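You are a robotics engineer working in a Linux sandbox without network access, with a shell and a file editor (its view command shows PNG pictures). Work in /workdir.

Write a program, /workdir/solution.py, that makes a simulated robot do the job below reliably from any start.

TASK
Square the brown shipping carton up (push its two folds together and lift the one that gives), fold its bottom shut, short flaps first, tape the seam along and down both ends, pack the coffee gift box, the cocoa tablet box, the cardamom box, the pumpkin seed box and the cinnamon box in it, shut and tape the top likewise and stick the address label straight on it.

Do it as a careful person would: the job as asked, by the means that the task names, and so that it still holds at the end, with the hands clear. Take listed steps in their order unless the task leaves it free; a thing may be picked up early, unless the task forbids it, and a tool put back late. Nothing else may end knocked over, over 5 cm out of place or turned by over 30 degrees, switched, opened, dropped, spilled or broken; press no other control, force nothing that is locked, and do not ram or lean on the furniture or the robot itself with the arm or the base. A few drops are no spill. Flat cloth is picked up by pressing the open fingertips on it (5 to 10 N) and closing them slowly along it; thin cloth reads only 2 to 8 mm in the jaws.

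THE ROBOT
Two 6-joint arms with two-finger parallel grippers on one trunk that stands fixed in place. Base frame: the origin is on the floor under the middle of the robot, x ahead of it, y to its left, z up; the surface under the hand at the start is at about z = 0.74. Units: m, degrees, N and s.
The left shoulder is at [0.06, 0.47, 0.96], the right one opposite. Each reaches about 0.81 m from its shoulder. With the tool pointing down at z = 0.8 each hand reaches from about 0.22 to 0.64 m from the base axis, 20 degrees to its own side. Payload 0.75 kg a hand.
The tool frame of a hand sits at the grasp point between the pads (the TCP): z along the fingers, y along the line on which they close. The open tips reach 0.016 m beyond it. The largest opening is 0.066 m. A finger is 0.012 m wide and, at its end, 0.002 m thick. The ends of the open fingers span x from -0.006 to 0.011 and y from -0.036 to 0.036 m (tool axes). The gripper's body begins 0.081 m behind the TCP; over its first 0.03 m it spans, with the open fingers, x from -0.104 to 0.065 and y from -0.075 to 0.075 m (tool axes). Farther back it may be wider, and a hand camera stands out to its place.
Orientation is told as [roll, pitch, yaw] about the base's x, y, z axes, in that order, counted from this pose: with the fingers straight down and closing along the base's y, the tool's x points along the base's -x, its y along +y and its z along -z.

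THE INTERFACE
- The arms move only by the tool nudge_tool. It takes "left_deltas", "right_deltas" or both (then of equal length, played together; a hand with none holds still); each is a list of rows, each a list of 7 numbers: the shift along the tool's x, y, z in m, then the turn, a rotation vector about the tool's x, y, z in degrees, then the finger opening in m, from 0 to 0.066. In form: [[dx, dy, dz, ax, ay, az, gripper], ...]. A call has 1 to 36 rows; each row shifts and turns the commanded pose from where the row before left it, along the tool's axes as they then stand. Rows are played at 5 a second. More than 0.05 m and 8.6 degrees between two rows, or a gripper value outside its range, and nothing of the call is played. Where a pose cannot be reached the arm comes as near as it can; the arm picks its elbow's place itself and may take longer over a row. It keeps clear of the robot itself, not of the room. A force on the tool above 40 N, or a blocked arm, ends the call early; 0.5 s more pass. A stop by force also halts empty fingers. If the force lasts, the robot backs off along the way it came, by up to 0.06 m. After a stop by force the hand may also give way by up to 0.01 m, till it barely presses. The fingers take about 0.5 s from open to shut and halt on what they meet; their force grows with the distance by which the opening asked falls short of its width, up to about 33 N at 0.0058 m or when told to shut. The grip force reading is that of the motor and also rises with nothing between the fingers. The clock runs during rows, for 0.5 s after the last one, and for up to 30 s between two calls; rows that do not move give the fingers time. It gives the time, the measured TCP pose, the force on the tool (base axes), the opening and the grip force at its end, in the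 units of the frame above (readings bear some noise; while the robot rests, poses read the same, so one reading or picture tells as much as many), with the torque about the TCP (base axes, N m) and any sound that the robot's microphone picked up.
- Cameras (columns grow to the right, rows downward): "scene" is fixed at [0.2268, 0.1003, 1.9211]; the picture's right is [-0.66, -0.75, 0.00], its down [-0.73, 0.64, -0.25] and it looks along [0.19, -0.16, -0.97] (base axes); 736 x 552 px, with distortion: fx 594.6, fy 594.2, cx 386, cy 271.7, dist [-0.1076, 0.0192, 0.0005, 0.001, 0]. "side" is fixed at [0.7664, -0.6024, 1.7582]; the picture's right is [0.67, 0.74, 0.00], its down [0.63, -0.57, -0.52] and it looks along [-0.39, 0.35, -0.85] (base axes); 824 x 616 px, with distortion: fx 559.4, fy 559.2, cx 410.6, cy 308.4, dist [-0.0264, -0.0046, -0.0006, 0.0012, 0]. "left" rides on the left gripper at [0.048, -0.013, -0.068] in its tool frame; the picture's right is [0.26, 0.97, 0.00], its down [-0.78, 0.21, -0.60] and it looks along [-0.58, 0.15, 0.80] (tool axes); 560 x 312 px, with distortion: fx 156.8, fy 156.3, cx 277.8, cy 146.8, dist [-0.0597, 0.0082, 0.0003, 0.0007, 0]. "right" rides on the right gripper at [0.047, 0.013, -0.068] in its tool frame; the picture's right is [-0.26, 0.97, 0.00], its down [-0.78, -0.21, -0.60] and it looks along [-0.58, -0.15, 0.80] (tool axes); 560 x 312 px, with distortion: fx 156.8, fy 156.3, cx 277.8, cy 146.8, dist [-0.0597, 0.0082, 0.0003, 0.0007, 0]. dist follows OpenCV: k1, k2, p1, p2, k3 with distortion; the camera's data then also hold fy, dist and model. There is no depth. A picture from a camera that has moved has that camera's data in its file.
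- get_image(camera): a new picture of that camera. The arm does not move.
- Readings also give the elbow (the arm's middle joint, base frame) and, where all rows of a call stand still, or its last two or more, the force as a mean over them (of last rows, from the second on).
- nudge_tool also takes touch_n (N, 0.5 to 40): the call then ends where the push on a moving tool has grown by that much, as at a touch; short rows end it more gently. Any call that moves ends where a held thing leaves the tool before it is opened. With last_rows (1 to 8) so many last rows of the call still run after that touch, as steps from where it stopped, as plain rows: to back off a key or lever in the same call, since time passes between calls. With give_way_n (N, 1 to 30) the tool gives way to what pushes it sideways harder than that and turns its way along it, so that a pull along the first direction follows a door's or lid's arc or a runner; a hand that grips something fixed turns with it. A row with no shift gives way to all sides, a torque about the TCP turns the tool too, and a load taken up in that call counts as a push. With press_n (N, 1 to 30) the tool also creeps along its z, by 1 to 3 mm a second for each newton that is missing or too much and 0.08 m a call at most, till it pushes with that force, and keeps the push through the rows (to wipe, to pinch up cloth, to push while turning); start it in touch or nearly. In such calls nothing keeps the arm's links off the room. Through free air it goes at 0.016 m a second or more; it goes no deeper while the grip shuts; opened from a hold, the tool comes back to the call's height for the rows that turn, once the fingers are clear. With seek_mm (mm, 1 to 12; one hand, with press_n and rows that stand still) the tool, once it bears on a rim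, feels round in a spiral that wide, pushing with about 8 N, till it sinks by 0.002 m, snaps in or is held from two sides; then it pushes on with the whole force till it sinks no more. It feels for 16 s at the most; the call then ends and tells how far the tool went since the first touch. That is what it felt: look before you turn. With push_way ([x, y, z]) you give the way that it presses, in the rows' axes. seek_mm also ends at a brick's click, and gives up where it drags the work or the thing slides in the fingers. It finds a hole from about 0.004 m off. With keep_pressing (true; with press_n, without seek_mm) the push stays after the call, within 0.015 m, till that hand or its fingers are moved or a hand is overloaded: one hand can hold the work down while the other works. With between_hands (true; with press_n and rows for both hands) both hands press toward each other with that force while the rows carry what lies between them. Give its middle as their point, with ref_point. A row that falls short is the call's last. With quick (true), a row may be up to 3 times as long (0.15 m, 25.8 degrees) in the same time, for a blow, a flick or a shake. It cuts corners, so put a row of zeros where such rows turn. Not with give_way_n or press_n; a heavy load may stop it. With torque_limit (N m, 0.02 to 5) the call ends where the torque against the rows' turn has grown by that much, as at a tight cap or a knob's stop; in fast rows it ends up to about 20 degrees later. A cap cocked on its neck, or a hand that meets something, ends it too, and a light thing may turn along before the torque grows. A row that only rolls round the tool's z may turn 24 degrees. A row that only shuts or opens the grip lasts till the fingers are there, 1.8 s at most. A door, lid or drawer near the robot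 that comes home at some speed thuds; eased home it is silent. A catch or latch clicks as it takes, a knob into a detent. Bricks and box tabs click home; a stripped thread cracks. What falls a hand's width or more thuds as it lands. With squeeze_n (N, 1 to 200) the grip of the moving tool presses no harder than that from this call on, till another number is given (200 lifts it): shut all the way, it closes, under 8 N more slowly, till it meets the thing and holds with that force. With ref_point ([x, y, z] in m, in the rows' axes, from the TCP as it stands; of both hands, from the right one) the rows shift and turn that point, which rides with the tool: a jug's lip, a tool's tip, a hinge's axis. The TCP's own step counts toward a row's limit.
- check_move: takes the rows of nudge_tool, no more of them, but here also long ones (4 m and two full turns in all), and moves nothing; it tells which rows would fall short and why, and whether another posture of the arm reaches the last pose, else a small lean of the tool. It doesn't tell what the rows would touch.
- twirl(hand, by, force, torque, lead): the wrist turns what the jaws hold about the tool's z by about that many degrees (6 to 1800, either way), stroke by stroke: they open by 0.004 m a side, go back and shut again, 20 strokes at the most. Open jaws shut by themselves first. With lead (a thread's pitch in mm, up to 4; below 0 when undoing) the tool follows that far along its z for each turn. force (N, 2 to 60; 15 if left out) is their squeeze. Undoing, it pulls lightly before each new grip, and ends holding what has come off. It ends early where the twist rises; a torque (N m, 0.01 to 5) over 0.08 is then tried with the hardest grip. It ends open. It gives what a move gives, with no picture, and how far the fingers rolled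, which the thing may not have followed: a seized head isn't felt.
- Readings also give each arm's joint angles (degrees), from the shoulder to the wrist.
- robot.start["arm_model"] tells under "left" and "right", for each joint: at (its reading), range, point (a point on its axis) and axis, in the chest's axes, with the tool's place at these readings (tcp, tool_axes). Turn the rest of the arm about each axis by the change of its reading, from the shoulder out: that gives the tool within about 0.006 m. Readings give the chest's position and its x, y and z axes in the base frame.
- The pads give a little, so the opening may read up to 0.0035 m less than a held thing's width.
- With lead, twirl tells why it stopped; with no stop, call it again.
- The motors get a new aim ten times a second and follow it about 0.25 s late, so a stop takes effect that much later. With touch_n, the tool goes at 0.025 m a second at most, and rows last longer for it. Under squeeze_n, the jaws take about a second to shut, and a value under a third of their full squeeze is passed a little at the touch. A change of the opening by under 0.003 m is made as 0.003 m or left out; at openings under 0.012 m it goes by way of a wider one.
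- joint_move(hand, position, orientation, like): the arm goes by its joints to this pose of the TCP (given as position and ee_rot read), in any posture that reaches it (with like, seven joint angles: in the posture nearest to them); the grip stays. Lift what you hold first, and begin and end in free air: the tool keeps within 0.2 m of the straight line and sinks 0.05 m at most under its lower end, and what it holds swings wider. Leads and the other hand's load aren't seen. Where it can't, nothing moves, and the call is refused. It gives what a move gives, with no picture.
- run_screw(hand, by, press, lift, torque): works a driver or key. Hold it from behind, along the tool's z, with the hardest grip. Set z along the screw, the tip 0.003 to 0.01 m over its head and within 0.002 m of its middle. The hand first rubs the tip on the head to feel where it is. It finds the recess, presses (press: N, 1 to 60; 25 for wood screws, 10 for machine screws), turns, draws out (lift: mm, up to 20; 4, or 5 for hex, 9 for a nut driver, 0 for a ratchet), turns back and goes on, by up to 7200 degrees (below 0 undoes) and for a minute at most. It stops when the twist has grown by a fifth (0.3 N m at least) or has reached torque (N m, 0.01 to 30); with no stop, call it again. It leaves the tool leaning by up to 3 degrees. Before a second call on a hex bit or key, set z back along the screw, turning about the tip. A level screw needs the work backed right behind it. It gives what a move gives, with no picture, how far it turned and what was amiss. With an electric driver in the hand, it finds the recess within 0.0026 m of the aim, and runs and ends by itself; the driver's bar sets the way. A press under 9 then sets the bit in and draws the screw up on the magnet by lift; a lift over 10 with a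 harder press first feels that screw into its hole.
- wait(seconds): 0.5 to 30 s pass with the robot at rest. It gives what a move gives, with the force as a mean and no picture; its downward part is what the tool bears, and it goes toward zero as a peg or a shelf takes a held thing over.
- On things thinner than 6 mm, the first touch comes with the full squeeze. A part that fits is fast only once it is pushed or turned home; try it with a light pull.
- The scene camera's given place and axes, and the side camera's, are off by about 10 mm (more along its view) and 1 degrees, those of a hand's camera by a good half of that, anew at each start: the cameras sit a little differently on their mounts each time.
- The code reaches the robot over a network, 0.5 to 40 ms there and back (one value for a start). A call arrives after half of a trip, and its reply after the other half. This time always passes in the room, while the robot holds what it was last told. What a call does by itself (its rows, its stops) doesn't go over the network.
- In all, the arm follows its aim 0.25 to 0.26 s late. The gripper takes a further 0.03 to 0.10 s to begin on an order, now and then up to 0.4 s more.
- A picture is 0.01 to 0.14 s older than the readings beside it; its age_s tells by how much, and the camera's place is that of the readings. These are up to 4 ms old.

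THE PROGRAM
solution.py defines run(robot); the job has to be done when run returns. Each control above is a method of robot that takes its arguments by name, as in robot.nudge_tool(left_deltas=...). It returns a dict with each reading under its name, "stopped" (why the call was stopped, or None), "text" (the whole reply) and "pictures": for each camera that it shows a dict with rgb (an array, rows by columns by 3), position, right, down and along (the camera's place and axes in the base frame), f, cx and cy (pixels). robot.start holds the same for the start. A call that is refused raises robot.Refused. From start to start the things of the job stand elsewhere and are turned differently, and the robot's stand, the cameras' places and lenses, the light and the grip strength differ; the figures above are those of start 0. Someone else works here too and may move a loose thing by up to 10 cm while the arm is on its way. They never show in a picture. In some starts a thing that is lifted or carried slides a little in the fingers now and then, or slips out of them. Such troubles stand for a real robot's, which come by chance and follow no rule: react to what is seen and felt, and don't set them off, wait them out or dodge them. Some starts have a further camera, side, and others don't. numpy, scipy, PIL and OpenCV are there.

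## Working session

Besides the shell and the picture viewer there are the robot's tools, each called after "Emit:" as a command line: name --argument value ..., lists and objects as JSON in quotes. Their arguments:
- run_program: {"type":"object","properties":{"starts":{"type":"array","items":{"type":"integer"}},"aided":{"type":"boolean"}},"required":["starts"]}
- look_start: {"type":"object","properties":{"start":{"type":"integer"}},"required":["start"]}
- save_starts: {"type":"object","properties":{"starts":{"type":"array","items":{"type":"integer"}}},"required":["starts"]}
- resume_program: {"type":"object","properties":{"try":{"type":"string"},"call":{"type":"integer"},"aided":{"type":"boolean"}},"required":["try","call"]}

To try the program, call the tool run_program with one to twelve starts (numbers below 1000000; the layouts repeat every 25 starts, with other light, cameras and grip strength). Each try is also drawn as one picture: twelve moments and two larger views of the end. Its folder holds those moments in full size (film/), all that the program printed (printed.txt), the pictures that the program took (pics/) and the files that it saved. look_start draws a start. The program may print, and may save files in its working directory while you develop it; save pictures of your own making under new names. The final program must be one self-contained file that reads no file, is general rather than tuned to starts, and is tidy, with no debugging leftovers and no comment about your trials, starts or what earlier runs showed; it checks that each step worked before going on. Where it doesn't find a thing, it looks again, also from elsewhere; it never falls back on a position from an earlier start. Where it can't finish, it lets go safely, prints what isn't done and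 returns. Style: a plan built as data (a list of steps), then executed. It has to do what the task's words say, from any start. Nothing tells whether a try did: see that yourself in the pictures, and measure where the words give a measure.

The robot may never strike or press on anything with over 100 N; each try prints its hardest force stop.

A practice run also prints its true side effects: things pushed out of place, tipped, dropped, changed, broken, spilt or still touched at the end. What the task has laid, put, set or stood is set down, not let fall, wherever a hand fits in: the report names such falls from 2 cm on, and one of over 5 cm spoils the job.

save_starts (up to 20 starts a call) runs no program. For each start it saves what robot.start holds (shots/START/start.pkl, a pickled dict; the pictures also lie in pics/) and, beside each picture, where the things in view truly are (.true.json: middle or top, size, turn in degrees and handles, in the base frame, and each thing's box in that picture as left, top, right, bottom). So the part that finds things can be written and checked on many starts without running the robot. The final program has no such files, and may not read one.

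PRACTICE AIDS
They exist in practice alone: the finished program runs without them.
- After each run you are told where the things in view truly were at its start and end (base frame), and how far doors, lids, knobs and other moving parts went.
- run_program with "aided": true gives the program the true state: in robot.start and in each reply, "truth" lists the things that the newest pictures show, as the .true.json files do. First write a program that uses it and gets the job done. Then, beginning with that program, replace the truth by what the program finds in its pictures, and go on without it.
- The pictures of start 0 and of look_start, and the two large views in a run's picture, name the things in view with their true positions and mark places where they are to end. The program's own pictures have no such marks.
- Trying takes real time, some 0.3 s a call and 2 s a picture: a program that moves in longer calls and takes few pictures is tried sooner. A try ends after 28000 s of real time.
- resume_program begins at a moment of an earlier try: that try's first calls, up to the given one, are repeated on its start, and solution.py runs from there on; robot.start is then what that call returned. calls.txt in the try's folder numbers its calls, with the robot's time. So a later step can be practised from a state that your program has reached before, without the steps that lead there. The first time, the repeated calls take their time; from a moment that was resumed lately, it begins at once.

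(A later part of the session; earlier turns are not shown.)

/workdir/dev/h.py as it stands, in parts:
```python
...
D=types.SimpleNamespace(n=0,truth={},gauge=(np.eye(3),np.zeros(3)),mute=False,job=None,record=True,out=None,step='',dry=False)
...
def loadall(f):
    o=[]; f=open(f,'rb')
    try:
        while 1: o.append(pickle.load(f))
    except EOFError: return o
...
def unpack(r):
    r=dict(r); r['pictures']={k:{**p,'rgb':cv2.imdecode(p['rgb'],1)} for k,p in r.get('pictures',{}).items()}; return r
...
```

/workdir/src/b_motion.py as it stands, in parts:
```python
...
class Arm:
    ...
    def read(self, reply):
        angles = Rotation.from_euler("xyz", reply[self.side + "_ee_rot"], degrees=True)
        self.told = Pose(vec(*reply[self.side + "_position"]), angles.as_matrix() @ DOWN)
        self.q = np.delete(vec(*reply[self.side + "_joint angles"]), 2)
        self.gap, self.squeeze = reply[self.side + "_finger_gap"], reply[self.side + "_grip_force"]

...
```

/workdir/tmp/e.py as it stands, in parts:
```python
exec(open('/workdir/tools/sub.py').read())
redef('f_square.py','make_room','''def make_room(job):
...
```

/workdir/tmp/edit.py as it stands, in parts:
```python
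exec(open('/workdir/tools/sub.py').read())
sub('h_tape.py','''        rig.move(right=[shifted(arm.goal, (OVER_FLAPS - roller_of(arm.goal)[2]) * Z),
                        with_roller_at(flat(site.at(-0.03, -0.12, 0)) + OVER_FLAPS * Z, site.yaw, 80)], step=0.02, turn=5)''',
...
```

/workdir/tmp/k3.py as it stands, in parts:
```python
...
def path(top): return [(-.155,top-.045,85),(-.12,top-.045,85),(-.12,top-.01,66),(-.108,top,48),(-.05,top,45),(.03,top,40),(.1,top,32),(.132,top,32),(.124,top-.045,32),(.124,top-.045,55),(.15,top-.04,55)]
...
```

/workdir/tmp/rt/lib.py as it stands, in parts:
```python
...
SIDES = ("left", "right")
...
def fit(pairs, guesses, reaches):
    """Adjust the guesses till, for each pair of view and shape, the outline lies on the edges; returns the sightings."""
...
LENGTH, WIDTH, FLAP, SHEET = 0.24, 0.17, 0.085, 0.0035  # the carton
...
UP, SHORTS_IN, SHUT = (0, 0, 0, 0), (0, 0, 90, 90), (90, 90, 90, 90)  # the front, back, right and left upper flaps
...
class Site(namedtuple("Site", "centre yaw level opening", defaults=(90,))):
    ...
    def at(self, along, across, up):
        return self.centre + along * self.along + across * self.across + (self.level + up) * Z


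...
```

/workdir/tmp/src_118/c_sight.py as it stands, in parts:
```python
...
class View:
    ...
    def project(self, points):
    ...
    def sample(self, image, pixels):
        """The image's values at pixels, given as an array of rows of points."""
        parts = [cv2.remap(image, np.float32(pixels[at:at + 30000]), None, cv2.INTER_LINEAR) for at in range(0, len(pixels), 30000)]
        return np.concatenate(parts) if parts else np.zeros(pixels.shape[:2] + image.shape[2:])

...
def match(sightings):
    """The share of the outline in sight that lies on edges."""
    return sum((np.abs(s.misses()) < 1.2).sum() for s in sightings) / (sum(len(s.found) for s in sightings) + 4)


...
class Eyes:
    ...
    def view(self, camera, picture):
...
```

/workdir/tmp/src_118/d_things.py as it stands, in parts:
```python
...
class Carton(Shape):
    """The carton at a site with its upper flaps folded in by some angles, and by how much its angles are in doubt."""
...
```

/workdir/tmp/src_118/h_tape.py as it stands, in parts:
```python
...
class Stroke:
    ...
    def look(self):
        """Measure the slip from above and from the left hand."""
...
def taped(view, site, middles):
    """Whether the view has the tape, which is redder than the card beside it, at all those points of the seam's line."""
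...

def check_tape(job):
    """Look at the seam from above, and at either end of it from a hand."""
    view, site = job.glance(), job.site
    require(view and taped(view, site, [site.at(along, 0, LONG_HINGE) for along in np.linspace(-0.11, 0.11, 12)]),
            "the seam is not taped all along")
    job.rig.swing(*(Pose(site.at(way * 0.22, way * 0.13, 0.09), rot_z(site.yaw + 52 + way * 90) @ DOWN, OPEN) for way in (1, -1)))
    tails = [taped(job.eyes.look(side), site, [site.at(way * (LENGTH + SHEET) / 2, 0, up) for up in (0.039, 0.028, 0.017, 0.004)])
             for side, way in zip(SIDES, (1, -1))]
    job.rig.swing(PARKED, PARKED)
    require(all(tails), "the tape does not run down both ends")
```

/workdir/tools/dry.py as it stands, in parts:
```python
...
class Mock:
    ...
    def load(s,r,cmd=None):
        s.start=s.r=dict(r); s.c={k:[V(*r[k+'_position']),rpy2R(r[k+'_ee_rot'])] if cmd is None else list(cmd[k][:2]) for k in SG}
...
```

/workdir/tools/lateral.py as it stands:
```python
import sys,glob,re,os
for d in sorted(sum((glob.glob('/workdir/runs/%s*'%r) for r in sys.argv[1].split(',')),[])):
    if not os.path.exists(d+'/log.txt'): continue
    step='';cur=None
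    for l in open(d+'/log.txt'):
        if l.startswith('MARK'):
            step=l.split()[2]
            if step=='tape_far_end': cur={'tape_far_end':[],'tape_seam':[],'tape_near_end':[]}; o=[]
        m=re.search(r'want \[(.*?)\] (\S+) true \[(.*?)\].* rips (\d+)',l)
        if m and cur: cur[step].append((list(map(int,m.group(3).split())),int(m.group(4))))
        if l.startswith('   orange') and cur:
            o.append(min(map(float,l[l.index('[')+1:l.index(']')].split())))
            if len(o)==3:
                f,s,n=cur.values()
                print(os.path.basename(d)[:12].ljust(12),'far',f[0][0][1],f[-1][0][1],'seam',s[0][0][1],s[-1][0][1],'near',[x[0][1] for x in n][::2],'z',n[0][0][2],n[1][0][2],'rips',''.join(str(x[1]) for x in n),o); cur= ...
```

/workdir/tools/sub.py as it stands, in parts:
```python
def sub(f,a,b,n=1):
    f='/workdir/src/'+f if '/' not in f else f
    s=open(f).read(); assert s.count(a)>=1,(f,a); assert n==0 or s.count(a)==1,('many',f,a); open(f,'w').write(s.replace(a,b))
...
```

Emit:
run_program --starts '[2013,2019]' --aided true

```text
start 2013: the program ran to its end; ended at 1176 s after 485 calls; force stops 0; side effects: none; picture: runs/120_start2013/film.png
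truly, at the start (base frame, m): coffee gift box middle [0.339, 0.268, 0.76], turned 8.0 degrees; brown shipping carton inside top [0.388, -0.015, 0.828], turned -109.0 degrees; cocoa tablet box middle [0.626, 0.339, 0.758], turned -89.0 degrees; cardamom box middle [0.311, 0.385, 0.755], turned -66.0 degrees; pumpkin seed box middle [0.418, -0.528, 0.756], turned -98.0 degrees; cinnamon box middle [0.363, -0.645, 0.754], turned -11.0 degrees; address label middle [0.499, 0.223, 0.815], turned -98.0 degrees; brown shipping carton back bottom flap middle [0.286, -0.16, 0.752], turned to 0.0 degrees (shut 90.0, open 0.0); brown shipping carton back wall middle [0.375, -0.19, 0.752], turned to 178.0 degrees (shut 90.0, open 0.0); brown shipping carton right bottom flap middle [0.279, -0.195, 0.745], turned to -0.0 degrees (shut 90.0, open 0.0); brown shipping carton right wall middle [0.364, -0.224, 0.745], turned to 2.0 degrees (shut 90.0, open 0.0); brown shipping carton left bottom flap middle [0.356, 0.033, 0.749], turned to 0.0 degrees (shut 90.0, open 0.0); brown shipping carton front bottom flap middle [0.341, 0.001, 0.742], turned to 0.0 degrees (shut 90.0, open 0.0); brown shipping carton back top flap middle [0.464, -0.221, 0.752], turned to 0.0 degrees (shut 90.0, open 0.0); brown shipping carton right top flap middle [0.449, -0.253, 0.745], turned to -0.0 degrees (shut 90.0, open 0.0); brown shipping carton left wall middle [0.441, 0.004, 0.749], turned to 2.0 degrees (shut 90.0, open 0.0)
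truly, at the end (base frame, m): brown shipping carton middle [0.404, -0.136, 0.792], turned 157.0 degrees; coffee gift box middle [0.473, -0.124, 0.767], turned 69.0 degrees; brown shipping carton inside top [0.438, -0.056, 0.748], turned 157.0 degrees; cocoa tablet box middle [0.367, -0.074, 0.765], turned -115.0 degrees; cardamom box middle [0.411, 0.0, 0.762], turned 66.0 degrees; pumpkin seed box middle [0.506, -0.033, 0.763], turned 68.0 degrees; cinnamon box middle [0.5, -0.047, 0.793], turned -113.0 degrees; address label middle [0.457, -0.02, 0.845], turned -114.0 degrees
truly, parts that move: brown shipping carton back bottom flap turns from 90 (shut) to 0 (open) degrees: 0 at the start, -5.4 to 90.4 on the way, 90 at the end; brown shipping carton back wall turns from 90 (shut) to 0 (open) degrees: 178 at the start, 45 to 178 on the way, 88.1 at the end; brown shipping carton right bottom flap turns from 90 (shut) to 0 (open) degrees: -0 at the start, -0.3 to 171.5 on the way, 89.8 at the end; brown shipping carton right wall turns from 90 (shut) to 0 (open) degrees: 2 at the start, 2 to 135 on the way, 91.9 at the end; brown shipping carton left bottom flap turns from 90 (shut) to 0 (open) degrees: 0 at the start, -3.4 to 171.6 on the way, 89.7 at the end; brown shipping carton front bottom flap turns from 90 (shut) to 0 (open) degrees: 0 at the start, -1.4 to 90.3 on the way, 90 at the end; brown shipping carton back top flap turns from 90 (shut) to 0 (open) degrees: 0 at the start, -1.1 to 90.3 on the way, 90.1 at the end; brown shipping carton right top flap turns from 90 (shut) to 0 (open) degrees: -0 at the start, -0 to 113.3 on the way, 89.8 at the end

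start 2019: the program ran to its end; ended at 1057 s after 446 calls; force stops 0; side effects: none; picture: runs/120_start2019/film.png
truly, at the start (base frame, m): brown shipping carton middle [0.475, 0.089, 0.742], turned -85.0 degrees; coffee gift box middle [0.527, 0.46, 0.76], turned -98.0 degrees; brown shipping carton inside top [0.43, 0.085, 0.828], turned -85.0 degrees; cocoa tablet box middle [0.446, 0.326, 0.758], turned 78.0 degrees; cardamom box middle [0.361, 0.478, 0.755], turned -12.0 degrees; pumpkin seed box middle [0.347, -0.441, 0.756], turned -52.0 degrees; cinnamon box middle [0.464, -0.55, 0.754], turned -140.0 degrees; address label middle [0.656, 0.28, 0.815], turned -91.0 degrees; brown shipping carton back bottom flap middle [0.397, -0.089, 0.752], turned to 0.0 degrees (shut 90.0, open 0.0); brown shipping carton back wall middle [0.491, -0.08, 0.752], turned to 178.0 degrees (shut 90.0, open 0.0); brown shipping carton front bottom flap middle [0.381, 0.08, 0.742], turned to 0.0 degrees (shut 90.0, open 0.0); brown shipping carton left bottom flap middle [0.382, 0.115, 0.749], turned to 0.0 degrees (shut 90.0, open 0.0); brown shipping carton left wall middle [0.471, 0.124, 0.749], turned to 2.0 degrees (shut 90.0, open 0.0); brown shipping carton back top flap middle [0.584, -0.071, 0.752], turned to 0.0 degrees (shut 90.0, open 0.0); brown shipping carton left top flap middle [0.561, 0.132, 0.749], turned to 0.0 degrees (shut 90.0, open 0.0); red tape gun middle [0.513, -0.29, 0.769], turned -9.0 degrees
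truly, at the end (base frame, m): brown shipping carton middle [0.395, -0.131, 0.792], turned 158.0 degrees; coffee gift box middle [0.464, -0.119, 0.767], turned 73.0 degrees; brown shipping carton inside top [0.427, -0.051, 0.748], turned 158.0 degrees; cocoa tablet box middle [0.36, -0.071, 0.765], turned 69.0 degrees; cardamom box middle [0.402, 0.003, 0.762], turned -110.0 degrees; pumpkin seed box middle [0.494, -0.032, 0.763], turned 72.0 degrees; cinnamon box middle [0.483, -0.04, 0.793], turned 69.0 degrees; address label middle [0.444, -0.014, 0.845], turned -112.0 degrees
truly, parts that move: brown shipping carton back bottom flap turns from 90 (shut) to 0 (open) degrees: 0 at the start, -6.9 to 90.3 on the way, 90 at the end; brown shipping carton back wall turns from 90 (shut) to 0 (open) degrees: 178 at the start, 45 to 178 on the way, 88 at the end; brown shipping carton front bottom flap turns from 90 (shut) to 0 (open) degrees: 0 at the start, -1.2 to 90.3 on the way, 90 at the end; brown shipping carton left bottom flap turns from 90 (shut) to 0 (open) degrees: 0 at the start, -1 to 172 on the way, 89.8 at the end; brown shipping carton left wall turns from 90 (shut) to 0 (open) degrees: 2 at the start, 2 to 135 on the way, 92 at the end; brown shipping carton back top flap turns from 90 (shut) to 0 (open) degrees: 0 at the start, -1.9 to 90.3 on the way, 90.2 at the end; brown shipping carton left top flap turns from 90 (shut) to 0 (open) degrees: 0 at the start, -1.4 to 105.1 on the way, 90 at the end; brown shipping carton front top flap turns from 90 (shut) to 0 (open) degrees: 0 at the start, -5.6 to 90.3 on the way, 90.1 at the end
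```

```bash
cd /workdir; python tools/brief.py 120 10 | cut -c1-260; python tools/lateral.py 120
```

```text
== 120_start2013
   label 0.95 [-1 42] -0.71; The carton is done | last rub_label
== 120_start2019
    orange [0.09 0.16 0.16 0.17]; rub_label:REACH 443; label 0.95 [0 40] -0.47; The carton is done | last rub_label
120_start201 far 3 2 seam 3 6 near [6, 6, 5, 3] z 52 39 rips 00101000 [0.15, 0.26, 0.14]
120_start201 far -3 -1 seam 0 0 near [0, 1, -4, -2] z 54 41 rips 11011000 [0.16, 0.24, 0.16]
120_start201 far 0 0 seam -2 0 near [1, 2, 2, 0] z 49 40 rips 00111000 [0.14, 0.26, 0.09]
120_start201 far -3 2 seam 5 4 near [5, 6, 3, 2] z 53 39 rips 11011000 [0.15, 0.27, 0.15]
```

```bash
cd /workdir; cat > tmp/ev_tape.py <<'EOF'
exec(open('/workdir/dev/h.py').read())
D.record=False; D.out=sys.stdout
if not os.path.exists('tmp/tape_cases.pkl'):
    cases=[]
    for d in sorted(glob.glob('runs/11[2-9]_*')+glob.glob('runs/12*')):
        if not os.path.exists(d+'/marks.pkl'): continue
        run=os.path.basename(d); M=loadall(d+'/marks.pkl'); RR=loadall(d+'/replies.pkl'); R={n:(k,r) for n,k,r in RR}
        for a,b in zip(M,M[1:]):
            if a[1]!='check_tape': continue
            ims=[n for n in range(a[0]+1,b[0]+1) if R[n][0]=='get_image']
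            if len(ims)!=3: continue
            cases.append((run,a[0],b[3],{k:v for k,v in R[ims[1]-1][1].items() if k not in('truth','pictures')},[R[n][1]['pictures'] for n in ims[1:]]))
    pickle.dump(cases,open('tmp/tape_cases.pkl','wb'))
def profile(view,site,way,ups):
    lanes=np.array([site.at(way*(LENGTH+SHEET)/2,0,up) for up in ups])[:,None]+np.outer((-0.016,-0.005,0.005,0.016,-0.055,0.055),site.across)
    red=view.sample(view.colours,view.project(lanes.reshape(-1,3)).reshape(len(lanes),-1,2))[...,0]
    return red[:,:4].mean(1)-np.median(red[:,4:])
ups=np.arange(.07,-.03,-.001); O=[]
for run,n,blob,last,P in pickle.load(open('tmp/tape_cases.pkl','rb')):
    job,_,_=pickle.loads(blob); o=[]
    for arm in job.rig.arms.values(): arm.read(last)
    for side,way,p in zip(SIDES,(1,-1),P):
        v=job.eyes.view(side,unpack({'pictures':p})['pictures'][side])
        for k in (0,1):
            c=Carton(job.site,SHUT,0,0); c.spread[:3]=(.004,.004,1)
            m=match(fit([(v,c)],[c],(6,3))) if k else 0
            pr=profile(v,c.site,way,ups); on=pr>pr[25:60].max()/2; i=np.flatnonzero(on[20:])+20
            lo=i[-1]; hi=35
            while hi>0 and on[hi-1]: hi-=1
            o+=[ups[hi]*1000,ups[lo]*1000,profile(v,c.site,way,(0.039, 0.028, 0.017, 0.004)).min()*100]
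    O.append(o)
    if min(o[2::3])<11: print(run,n,np.round(o).astype(int))
O=np.array(O); print(len(O)); print(np.median(O,0).round(1),O.std(0).round(1),O.min(0).round(1),O.max(0).round(1),sep='\n')
EOF
python tmp/ev_tape.py
```

```text
112_start12 184 [ 50  -8  27  51  -5  26  40 -20  11  46 -12  12]
116_start17 178 [ 50  -8  26  52  -4  25  40 -20  10  44 -12  13]
116_start20 185 [ 49  -8  27  51  -5  26  41 -20  11  45 -13  11]
117_start1 420 [ 41 -29   0  35 -29  -2  44 -29  20  46 -29  20]
118_start1012 177 [ 48 -10  26  50  -6  25  41 -17   9  44 -12  10]
120_start2019 179 [ 50  -7  26  51  -5  26  39 -20   9  45 -12  17]
60
[ 48.  -21.5  27.5  51.  -18.5  27.1  42.  -24.5  17.5  46.  -21.5  17.3]
[ 1.7 10.1  4.6  2.2 11.7  4.   2.5  6.5  3.2  1.4  8.9  2.8]
[ 41.  -29.    0.1  35.  -29.   -1.5  39.  -29.    8.9  44.  -29.    9.6]
[51.  -6.  31.1 52.  -4.  31.5 51.  -7.  21.8 49.  -7.  22.6]
```

```bash
cd /workdir; sed -i 's/; c.spread\[:3\]=(.004,.004,1)//; s/(0.039, 0.028/(0.038, 0.028/' tmp/ev_tape.py; python tmp/ev_tape.py
```

```text
112_start12 184 [ 50  -8  27  52  -5  25  40 -20  11  47 -11  12]
116_start20 185 [ 49  -8  27  51  -5  26  41 -20  11  45 -12  10]
117_start1 420 [ 41 -29   0  35 -29  -1  44 -29  20  47 -29  20]
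118_start1012 177 [ 48 -10  26  50  -6  24  41 -17   9  44 -12  10]
60
[ 48.  -21.5  27.5  51.  -18.5  27.   42.  -24.5  17.3  46.5 -21.   17.3]
[ 1.7 10.1  4.6  2.2 11.7  4.   2.5  6.5  2.9  1.5  9.2  3.1]
[ 41.  -29.    0.1  35.  -29.   -1.5  39.  -29.    9.4  44.  -29.    9.7]
[51.  -6.  31.1 52.  -4.  31.2 51.  -7.  21.8 50.  -6.  22.2]
```

```bash
cd /workdir; cat > tmp/ed.py <<'EOF'
exec(open('/workdir/tools/sub.py').read())
sub('h_tape.py','''def check_tape(job):''','''def end_taped(view, site, way):
    carton = Carton(site, SHUT, 0, 0)
    fit([(view, carton)], [carton], (6, 3))
    return taped(view, carton.site, [carton.site.at(way * (LENGTH + SHEET) / 2, 0, up) for up in (0.038, 0.028, 0.017, 0.004)])


def check_tape(job):''')
sub('h_tape.py','''    tails = [taped(job.eyes.look(side), site, [site.at(way * (LENGTH + SHEET) / 2, 0, up) for up in (0.039, 0.028, 0.017, 0.004)])
             for side, way in zip(SIDES, (1, -1))]
''','''    tails = [end_taped(job.eyes.look(side), site, way) for side, way in zip(SIDES, (1, -1))]
''')
EOF
python tmp/ed.py; python tools/build.py tmp/final.py; tools/full.sh 4
```

```text
undefined set()
unused set()
unread attributes set()
1989 lines; longest 142
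```

Emit:
run_program --starts '[3003,3004,3006,3009,3010,3014,3015,3016,3018,3020,3022,3023]' --aided true

```text
start 3003: the program ran to its end; ended at 1140 s after 482 calls; force stops 0; side effects: none; picture: runs/121_start3003/film.png
truly, at the start (base frame, m): brown shipping carton middle [0.47, 0.015, 0.742], turned -90.0 degrees; coffee gift box middle [0.33, 0.209, 0.76], turned 105.0 degrees; brown shipping carton inside top [0.425, 0.015, 0.828], turned -90.0 degrees; cocoa tablet box middle [0.479, 0.252, 0.758], turned -159.0 degrees; cardamom box middle [0.404, 0.396, 0.755], turned 61.0 degrees; pumpkin seed box middle [0.425, -0.576, 0.756], turned 176.0 degrees; cinnamon box middle [0.587, -0.537, 0.754], turned 99.0 degrees; address label middle [0.58, 0.26, 0.815], turned -90.0 degrees; brown shipping carton left bottom flap middle [0.38, 0.05, 0.749], turned to 0.0 degrees (shut 90.0, open 0.0); brown shipping carton left wall middle [0.47, 0.05, 0.749], turned to 2.0 degrees (shut 90.0, open 0.0); brown shipping carton front bottom flap middle [0.376, 0.015, 0.742], turned to 0.0 degrees (shut 90.0, open 0.0); brown shipping carton back bottom flap middle [0.376, -0.155, 0.752], turned to 0.0 degrees (shut 90.0, open 0.0); label feeder middle [0.606, 0.26, 0.777], turned -90.0 degrees; brown shipping carton left top flap middle [0.56, 0.05, 0.749], turned to 0.0 degrees (shut 90.0, open 0.0); brown shipping carton back wall middle [0.47, -0.155, 0.752], turned to 178.0 degrees (shut 90.0, open 0.0); brown shipping carton front top flap middle [0.564, 0.015, 0.742], turned to 0.0 degrees (shut 90.0, open 0.0)
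truly, at the end (base frame, m): brown shipping carton middle [0.399, -0.138, 0.792], turned 157.0 degrees; coffee gift box middle [0.468, -0.125, 0.767], turned -108.0 degrees; brown shipping carton inside top [0.433, -0.059, 0.748], turned 157.0 degrees; cocoa tablet box middle [0.364, -0.081, 0.765], turned -113.0 degrees; cardamom box middle [0.411, -0.005, 0.762], turned 68.0 degrees; pumpkin seed box middle [0.5, -0.037, 0.763], turned 66.0 degrees; cinnamon box middle [0.503, -0.048, 0.793], turned 70.0 degrees; address label middle [0.454, -0.022, 0.845], turned -113.0 degrees
truly, parts that move: brown shipping carton left bottom flap turns from 90 (shut) to 0 (open) degrees: 0 at the start, -0.4 to 172 on the way, 89.7 at the end; brown shipping carton left wall turns from 90 (shut) to 0 (open) degrees: 2 at the start, 2 to 135 on the way, 92 at the end; brown shipping carton front bottom flap turns from 90 (shut) to 0 (open) degrees: 0 at the start, -1.5 to 90.3 on the way, 90 at the end; brown shipping carton back bottom flap turns from 90 (shut) to 0 (open) degrees: 0 at the start, -5.1 to 90.4 on the way, 90 at the end; brown shipping carton left top flap turns from 90 (shut) to 0 (open) degrees: 0 at the start, -1.3 to 104.4 on the way, 90 at the end; brown shipping carton back wall turns from 90 (shut) to 0 (open) degrees: 178 at the start, 45 to 178 on the way, 88 at the end; brown shipping carton front top flap turns from 90 (shut) to 0 (open) degrees: 0 at the start, -5.9 to 90.3 on the way, 90.1 at the end; brown shipping carton back top flap turns from 90 (shut) to 0 (open) degrees: 0 at the start, -2.4 to 90.3 on the way, 90.2 at the end

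start 3004: the program ran to its end; ended at 1141 s after 461 calls; force stops 0; side effects: none; picture: runs/121_start3004/film.png
truly, at the start (base frame, m): coffee gift box middle [0.336, 0.305, 0.76], turned -80.0 degrees; brown shipping carton inside top [0.326, 0.098, 0.828], turned -66.0 degrees; cocoa tablet box middle [0.325, 0.413, 0.758], turned -176.0 degrees; cardamom box middle [0.34, 0.523, 0.755], turned 69.0 degrees; pumpkin seed box middle [0.53, -0.422, 0.756], turned -112.0 degrees; cinnamon box middle [0.395, -0.424, 0.754], turned -87.0 degrees; address label middle [0.6, 0.354, 0.815], turned -110.0 degrees; brown shipping carton back bottom flap middle [0.35, -0.077, 0.752], turned to 0.0 degrees (shut 90.0, open 0.0); brown shipping carton front bottom flap middle [0.281, 0.078, 0.742], turned to 0.0 degrees (shut 90.0, open 0.0); brown shipping carton left top flap middle [0.435, 0.185, 0.749], turned to 0.0 degrees (shut 90.0, open 0.0); brown shipping carton left bottom flap middle [0.271, 0.112, 0.749], turned to 0.0 degrees (shut 90.0, open 0.0); brown shipping carton left wall middle [0.353, 0.148, 0.749], turned to 2.0 degrees (shut 90.0, open 0.0); brown shipping carton back wall middle [0.436, -0.039, 0.752], turned to 178.0 degrees (shut 90.0, open 0.0); brown shipping carton front top flap middle [0.453, 0.154, 0.742], turned to 0.0 degrees (shut 90.0, open 0.0); brown shipping carton back top flap middle [0.521, -0.002, 0.752], turned to 0.0 degrees (shut 90.0, open 0.0); label feeder middle [0.624, 0.345, 0.777], turned -110.0 degrees
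truly, at the end (base frame, m): brown shipping carton middle [0.379, -0.129, 0.792], turned 160.0 degrees; coffee gift box middle [0.451, -0.12, 0.767], turned 73.0 degrees; cocoa tablet box middle [0.342, -0.067, 0.765], turned -110.0 degrees; cardamom box middle [0.382, 0.008, 0.762], turned 71.0 degrees; pumpkin seed box middle [0.475, -0.028, 0.763], turned -113.0 degrees; cinnamon box middle [0.47, -0.039, 0.793], turned 70.0 degrees; address label middle [0.426, -0.016, 0.845], turned -110.0 degrees
truly, parts that move: brown shipping carton back bottom flap turns from 90 (shut) to 0 (open) degrees: 0 at the start, -4.7 to 90.4 on the way, 90 at the end; brown shipping carton front bottom flap turns from 90 (shut) to 0 (open) degrees: 0 at the start, -1.1 to 90.3 on the way, 90 at the end; brown shipping carton left top flap turns from 90 (shut) to 0 (open) degrees: 0 at the start, -1.3 to 104.9 on the way, 90 at the end; brown shipping carton left bottom flap turns from 90 (shut) to 0 (open) degrees: 0 at the start, -0.8 to 172 on the way, 89.7 at the end; brown shipping carton left wall turns from 90 (shut) to 0 (open) degrees: 2 at the start, 2 to 135 on the way, 92 at the end; brown shipping carton back wall turns from 90 (shut) to 0 (open) degrees: 178 at the start, 45 to 178 on the way, 88 at the end; brown shipping carton front top flap turns from 90 (shut) to 0 (open) degrees: 0 at the start, -5.9 to 90.3 on the way, 90.1 at the end; brown shipping carton back top flap turns from 90 (shut) to 0 (open) degrees: 0 at the start, -0.6 to 90.3 on the way, 90.3 at the end

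start 3006: the program ran to its end; ended at 1102 s after 462 calls; force stops 0; side effects: none; picture: runs/121_start3006/film.png
truly, at the start (base frame, m): brown shipping carton middle [0.399, 0.03, 0.742], turned -85.0 degrees; coffee gift box middle [0.574, 0.467, 0.76], turned 129.0 degrees; brown shipping carton inside top [0.354, 0.026, 0.828], turned -85.0 degrees; cocoa tablet box middle [0.499, 0.29, 0.758], turned -141.0 degrees; cardamom box middle [0.347, 0.216, 0.755], turned 150.0 degrees; pumpkin seed box middle [0.345, -0.498, 0.756], turned -31.0 degrees; cinnamon box middle [0.619, -0.498, 0.754], turned -128.0 degrees; address label middle [0.639, 0.298, 0.815], turned -62.0 degrees; brown shipping carton left bottom flap middle [0.306, 0.057, 0.749], turned to 0.0 degrees (shut 90.0, open 0.0); brown shipping carton back bottom flap middle [0.321, -0.148, 0.752], turned to 0.0 degrees (shut 90.0, open 0.0); brown shipping carton left wall middle [0.395, 0.065, 0.749], turned to 2.0 degrees (shut 90.0, open 0.0); brown shipping carton front bottom flap middle [0.305, 0.022, 0.742], turned to 0.0 degrees (shut 90.0, open 0.0); brown shipping carton back wall middle [0.414, -0.139, 0.752], turned to 178.0 degrees (shut 90.0, open 0.0); brown shipping carton left top flap middle [0.485, 0.074, 0.749], turned to 0.0 degrees (shut 90.0, open 0.0); brown shipping carton front top flap middle [0.492, 0.039, 0.742], turned to 0.0 degrees (shut 90.0, open 0.0); brown shipping carton back top flap middle [0.508, -0.13, 0.752], turned to 0.0 degrees (shut 90.0, open 0.0)
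truly, at the end (base frame, m): brown shipping carton middle [0.372, -0.123, 0.792], turned 159.0 degrees; coffee gift box middle [0.438, -0.105, 0.767], turned 70.0 degrees; brown shipping carton inside top [0.404, -0.042, 0.748], turned 159.0 degrees; cocoa tablet box middle [0.335, -0.067, 0.765], turned 70.0 degrees; cardamom box middle [0.381, 0.012, 0.762], turned 71.0 degrees; pumpkin seed box middle [0.472, -0.015, 0.763], turned 69.0 degrees; cinnamon box middle [0.468, -0.031, 0.793], turned -109.0 degrees; address label middle [0.418, -0.006, 0.845], turned -111.0 degrees
truly, parts that move: brown shipping carton left bottom flap turns from 90 (shut) to 0 (open) degrees: 0 at the start, -1.8 to 172 on the way, 89.7 at the end; brown shipping carton back bottom flap turns from 90 (shut) to 0 (open) degrees: 0 at the start, -5.8 to 90.4 on the way, 90 at the end; brown shipping carton left wall turns from 90 (shut) to 0 (open) degrees: 2 at the start, 2 to 135 on the way, 91.9 at the end; brown shipping carton front bottom flap turns from 90 (shut) to 0 (open) degrees: 0 at the start, -1.6 to 90.3 on the way, 90 at the end; brown shipping carton back wall turns from 90 (shut) to 0 (open) degrees: 178 at the start, 45 to 178 on the way, 88.1 at the end; brown shipping carton left top flap turns from 90 (shut) to 0 (open) degrees: 0 at the start, -1.4 to 106.4 on the way, 90 at the end; brown shipping carton front top flap turns from 90 (shut) to 0 (open) degrees: 0 at the start, -6.2 to 90.3 on the way, 90.1 at the end; brown shipping carton back top flap turns from 90 (shut) to 0 (open) degrees: 0 at the start, -1.4 to 90.3 on the way, 90.3 at the end

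start 3009: the program ran to its end; ended at 1231 s after 516 calls; force stops 0; side effects: none; picture: runs/121_start3009/film.png
truly, at the start (base frame, m): brown shipping carton middle [0.496, 0.037, 0.742], turned -86.0 degrees; coffee gift box middle [0.457, 0.217, 0.76], turned -97.0 degrees; brown shipping carton inside top [0.451, 0.034, 0.828], turned -86.0 degrees; cocoa tablet box middle [0.35, 0.36, 0.758], turned -121.0 degrees; cardamom box middle [0.465, 0.361, 0.755], turned -113.0 degrees; pumpkin seed box middle [0.416, -0.477, 0.756], turned 152.0 degrees; cinnamon box middle [0.621, -0.513, 0.754], turned -39.0 degrees; address label middle [0.582, 0.353, 0.815], turned -72.0 degrees; brown shipping carton back bottom flap middle [0.413, -0.138, 0.752], turned to 0.0 degrees (shut 90.0, open 0.0); brown shipping carton front bottom flap middle [0.402, 0.031, 0.742], turned to 0.0 degrees (shut 90.0, open 0.0); brown shipping carton left bottom flap middle [0.404, 0.066, 0.749], turned to 0.0 degrees (shut 90.0, open 0.0); brown shipping carton back wall middle [0.507, -0.132, 0.752], turned to 178.0 degrees (shut 90.0, open 0.0); brown shipping carton left wall middle [0.494, 0.072, 0.749], turned to 2.0 degrees (shut 90.0, open 0.0); brown shipping carton back top flap middle [0.6, -0.127, 0.752], turned to 0.0 degrees (shut 90.0, open 0.0); brown shipping carton front top flap middle [0.59, 0.043, 0.742], turned to 0.0 degrees (shut 90.0, open 0.0); brown shipping carton left top flap middle [0.584, 0.078, 0.749], turned to 0.0 degrees (shut 90.0, open 0.0)
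truly, at the end (base frame, m): brown shipping carton middle [0.399, -0.145, 0.792], turned 157.0 degrees; coffee gift box middle [0.473, -0.134, 0.767], turned -111.0 degrees; brown shipping carton inside top [0.433, -0.065, 0.748], turned 157.0 degrees; cocoa tablet box middle [0.368, -0.085, 0.765], turned -112.0 degrees; cardamom box middle [0.413, -0.01, 0.762], turned -113.0 degrees; pumpkin seed box middle [0.499, -0.045, 0.763], turned -112.0 degrees; cinnamon box middle [0.503, -0.055, 0.793], turned -112.0 degrees; address label middle [0.451, -0.03, 0.845], turned -114.0 degrees
truly, parts that move: brown shipping carton back bottom flap turns from 90 (shut) to 0 (open) degrees: 0 at the start, -4.5 to 90.3 on the way, 90 at the end; brown shipping carton front bottom flap turns from 90 (shut) to 0 (open) degrees: 0 at the start, -1.5 to 90.3 on the way, 90 at the end; brown shipping carton left bottom flap turns from 90 (shut) to 0 (open) degrees: 0 at the start, -0.6 to 172 on the way, 89.7 at the end; brown shipping carton back wall turns from 90 (shut) to 0 (open) degrees: 178 at the start, 45 to 178 on the way, 88 at the end; brown shipping carton left wall turns from 90 (shut) to 0 (open) degrees: 2 at the start, 2 to 135 on the way, 92 at the end; brown shipping carton back top flap turns from 90 (shut) to 0 (open) degrees: 0 at the start, -2.3 to 90.3 on the way, 90.1 at the end; brown shipping carton front top flap turns from 90 (shut) to 0 (open) degrees: 0 at the start, -8.5 to 90.3 on the way, 90.1 at the end; brown shipping carton left top flap turns from 90 (shut) to 0 (open) degrees: 0 at the start, -1.4 to 108.2 on the way, 89.8 at the end
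Trouble: the cocoa tablet box is not between the fingers

start 3010: the program ran to its end; ended at 1151 s after 489 calls; force stops 0; side effects: none; picture: runs/121_start3010/film.png
truly, at the start (base frame, m): brown shipping carton middle [0.47, 0.015, 0.742], turned -90.0 degrees; coffee gift box middle [0.365, 0.181, 0.76], turned -94.0 degrees; brown shipping carton inside top [0.425, 0.015, 0.828], turned -90.0 degrees; cocoa tablet box middle [0.34, 0.333, 0.758], turned -121.0 degrees; cardamom box middle [0.456, 0.371, 0.755], turned -172.0 degrees; pumpkin seed box middle [0.327, -0.562, 0.756], turned -43.0 degrees; cinnamon box middle [0.535, -0.588, 0.754], turned 99.0 degrees; address label middle [0.58, 0.26, 0.815], turned -90.0 degrees; brown shipping carton left bottom flap middle [0.38, 0.05, 0.749], turned to 0.0 degrees (shut 90.0, open 0.0); brown shipping carton back bottom flap middle [0.376, -0.155, 0.752], turned to 0.0 degrees (shut 90.0, open 0.0); brown shipping carton front bottom flap middle [0.376, 0.015, 0.742], turned to 0.0 degrees (shut 90.0, open 0.0); brown shipping carton left wall middle [0.47, 0.05, 0.749], turned to 2.0 degrees (shut 90.0, open 0.0); brown shipping carton back wall middle [0.47, -0.155, 0.752], turned to 178.0 degrees (shut 90.0, open 0.0); brown shipping carton left top flap middle [0.56, 0.05, 0.749], turned to 0.0 degrees (shut 90.0, open 0.0); brown shipping carton back top flap middle [0.564, -0.155, 0.752], turned to 0.0 degrees (shut 90.0, open 0.0); brown shipping carton front top flap middle [0.564, 0.015, 0.742], turned to 0.0 degrees (shut 90.0, open 0.0)
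truly, at the end (base frame, m): brown shipping carton middle [0.391, -0.129, 0.792], turned 157.0 degrees; coffee gift box middle [0.462, -0.114, 0.767], turned 66.0 degrees; brown shipping carton inside top [0.425, -0.049, 0.748], turned 157.0 degrees; cocoa tablet box middle [0.354, -0.066, 0.765], turned -111.0 degrees; cardamom box middle [0.398, 0.009, 0.762], turned -113.0 degrees; pumpkin seed box middle [0.495, -0.027, 0.763], turned 68.0 degrees; cinnamon box middle [0.491, -0.04, 0.793], turned 71.0 degrees; address label middle [0.441, -0.013, 0.845], turned -113.0 degrees
truly, parts that move: brown shipping carton left bottom flap turns from 90 (shut) to 0 (open) degrees: 0 at the start, -0.3 to 172 on the way, 89.7 at the end; brown shipping carton back bottom flap turns from 90 (shut) to 0 (open) degrees: 0 at the start, -5.3 to 90.3 on the way, 90 at the end; brown shipping carton front bottom flap turns from 90 (shut) to 0 (open) degrees: 0 at the start, -1.4 to 90.3 on the way, 90 at the end; brown shipping carton left wall turns from 90 (shut) to 0 (open) degrees: 2 at the start, 2 to 135 on the way, 92 at the end; brown shipping carton back wall turns from 90 (shut) to 0 (open) degrees: 178 at the start, 45 to 178 on the way, 88 at the end; brown shipping carton left top flap turns from 90 (shut) to 0 (open) degrees: 0 at the start, -1.3 to 104.6 on the way, 90 at the end; brown shipping carton back top flap turns from 90 (shut) to 0 (open) degrees: 0 at the start, -1.7 to 90.3 on the way, 90.2 at the end; brown shipping carton front top flap turns from 90 (shut) to 0 (open) degrees: 0 at the start, -6.3 to 90.3 on the way, 90.1 at the end

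start 3014: the program ran to its end; ended at 1400 s after 577 calls; force stops 0; side effects: none; picture: runs/121_start3014/film.png
truly, at the start (base frame, m): coffee gift box middle [0.348, 0.309, 0.76], turned -66.0 degrees; brown shipping carton inside top [0.425, 0.065, 0.828], turned -90.0 degrees; cocoa tablet box middle [0.344, 0.411, 0.758], turned 107.0 degrees; cardamom box middle [0.481, 0.485, 0.755], turned -56.0 degrees; pumpkin seed box middle [0.365, -0.539, 0.756], turned 101.0 degrees; cinnamon box middle [0.563, -0.525, 0.754], turned -74.0 degrees; address label middle [0.58, 0.31, 0.815], turned -90.0 degrees; brown shipping carton back bottom flap middle [0.376, -0.105, 0.752], turned to 0.0 degrees (shut 90.0, open 0.0); brown shipping carton right bottom flap middle [0.38, -0.14, 0.745], turned to -0.0 degrees (shut 90.0, open 0.0); brown shipping carton back wall middle [0.47, -0.105, 0.752], turned to 178.0 degrees (shut 90.0, open 0.0); brown shipping carton front bottom flap middle [0.376, 0.065, 0.742], turned to 0.0 degrees (shut 90.0, open 0.0); brown shipping carton left bottom flap middle [0.38, 0.1, 0.749], turned to 0.0 degrees (shut 90.0, open 0.0); brown shipping carton right wall middle [0.47, -0.14, 0.745], turned to 2.0 degrees (shut 90.0, open 0.0); brown shipping carton left wall middle [0.47, 0.1, 0.749], turned to 2.0 degrees (shut 90.0, open 0.0); brown shipping carton back top flap middle [0.564, -0.105, 0.752], turned to 0.0 degrees (shut 90.0, open 0.0); brown shipping carton right top flap middle [0.56, -0.14, 0.745], turned to -0.0 degrees (shut 90.0, open 0.0)
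truly, at the end (base frame, m): brown shipping carton middle [0.37, -0.15, 0.792], turned 152.0 degrees; coffee gift box middle [0.441, -0.139, 0.767], turned 62.0 degrees; brown shipping carton inside top [0.411, -0.074, 0.748], turned 152.0 degrees; cocoa tablet box middle [0.343, -0.087, 0.765], turned 63.0 degrees; cardamom box middle [0.393, -0.011, 0.762], turned -118.0 degrees; pumpkin seed box middle [0.481, -0.059, 0.763], turned -122.0 degrees; cinnamon box middle [0.476, -0.072, 0.793], turned -115.0 degrees; address label middle [0.58, 0.31, 0.815], turned -90.0 degrees
truly, parts that move: brown shipping carton back bottom flap turns from 90 (shut) to 0 (open) degrees: 0 at the start, -4.6 to 90.4 on the way, 90 at the end; brown shipping carton right bottom flap turns from 90 (shut) to 0 (open) degrees: -0 at the start, -0.6 to 172 on the way, 89.7 at the end; brown shipping carton back wall turns from 90 (shut) to 0 (open) degrees: 178 at the start, 45 to 178 on the way, 88 at the end; brown shipping carton front bottom flap turns from 90 (shut) to 0 (open) degrees: 0 at the start, -1.4 to 90.3 on the way, 90 at the end; brown shipping carton left bottom flap turns from 90 (shut) to 0 (open) degrees: 0 at the start, -1.2 to 172 on the way, 89.7 at the end; brown shipping carton right wall turns from 90 (shut) to 0 (open) degrees: 2 at the start, 2 to 135 on the way, 92 at the end; brown shipping carton left wall turns from 90 (shut) to 0 (open) degrees: 2 at the start, 2 to 135 on the way, 92 at the end; brown shipping carton back top flap turns from 90 (shut) to 0 (open) degrees: 0 at the start, -1.4 to 90.3 on the way, 90.3 at the end
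Trouble: the tape gun has slipped from the fingers
Trouble: the tape gun is not to be found
Trouble: the tape gun is not to be found
Trouble: the tape gun is not to be found

start 3015: the program ran to its end; ended at 1632 s after 675 calls; force stops 0; side effects: none; picture: runs/121_start3015/film.png
truly, at the start (base frame, m): coffee gift box middle [0.365, 0.305, 0.76], turned -90.0 degrees; brown shipping carton inside top [0.425, 0.115, 0.828], turned -90.0 degrees; cocoa tablet box middle [0.421, 0.382, 0.758], turned 91.0 degrees; cardamom box middle [0.312, 0.538, 0.755], turned 78.0 degrees; pumpkin seed box middle [0.354, -0.439, 0.756], turned -13.0 degrees; cinnamon box middle [0.477, -0.503, 0.754], turned 84.0 degrees; address label middle [0.58, 0.36, 0.815], turned -90.0 degrees; brown shipping carton back bottom flap middle [0.376, -0.055, 0.752], turned to 0.0 degrees (shut 90.0, open 0.0); brown shipping carton right bottom flap middle [0.38, -0.09, 0.745], turned to -0.0 degrees (shut 90.0, open 0.0); brown shipping carton front bottom flap middle [0.376, 0.115, 0.742], turned to 0.0 degrees (shut 90.0, open 0.0); brown shipping carton left bottom flap middle [0.38, 0.15, 0.749], turned to 0.0 degrees (shut 90.0, open 0.0); brown shipping carton back wall middle [0.47, -0.055, 0.752], turned to 178.0 degrees (shut 90.0, open 0.0); brown shipping carton right wall middle [0.47, -0.09, 0.745], turned to 2.0 degrees (shut 90.0, open 0.0); brown shipping carton left wall middle [0.47, 0.15, 0.749], turned to 2.0 degrees (shut 90.0, open 0.0); label feeder middle [0.606, 0.36, 0.777], turned -90.0 degrees; brown shipping carton back top flap middle [0.564, -0.055, 0.752], turned to 0.0 degrees (shut 90.0, open 0.0)
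truly, at the end (base frame, m): brown shipping carton middle [0.375, -0.156, 0.792], turned 154.0 degrees; brown shipping carton inside top [0.412, -0.077, 0.748], turned 154.0 degrees; cocoa tablet box middle [0.341, -0.098, 0.765], turned 66.0 degrees; cardamom box middle [0.39, -0.025, 0.762], turned 66.0 degrees; pumpkin seed box middle [0.485, -0.063, 0.763], turned 68.0 degrees; cinnamon box middle [0.479, -0.072, 0.793], turned -115.0 degrees; address label middle [0.58, 0.36, 0.815], turned -90.0 degrees
truly, parts that move: brown shipping carton back bottom flap turns from 90 (shut) to 0 (open) degrees: 0 at the start, -7.1 to 90.3 on the way, 90 at the end; brown shipping carton right bottom flap turns from 90 (shut) to 0 (open) degrees: -0 at the start, -0.5 to 172 on the way, 89.7 at the end; brown shipping carton front bottom flap turns from 90 (shut) to 0 (open) degrees: 0 at the start, -1.1 to 90.3 on the way, 90 at the end; brown shipping carton left bottom flap turns from 90 (shut) to 0 (open) degrees: 0 at the start, -1 to 172 on the way, 89.7 at the end; brown shipping carton back wall turns from 90 (shut) to 0 (open) degrees: 178 at the start, 45 to 178 on the way, 88 at the end; brown shipping carton right wall turns from 90 (shut) to 0 (open) degrees: 2 at the start, 2 to 135 on the way, 92 at the end; brown shipping carton left wall turns from 90 (shut) to 0 (open) degrees: 2 at the start, 2 to 135 on the way, 92 at the end; brown shipping carton back top flap turns from 90 (shut) to 0 (open) degrees: 0 at the start, -1.7 to 90.3 on the way, 90.2 at the end
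Trouble: the seam is not taped all along
Trouble: the seam is not taped all along
Trouble: the seam is not taped all along
Trouble: the seam is not taped all along

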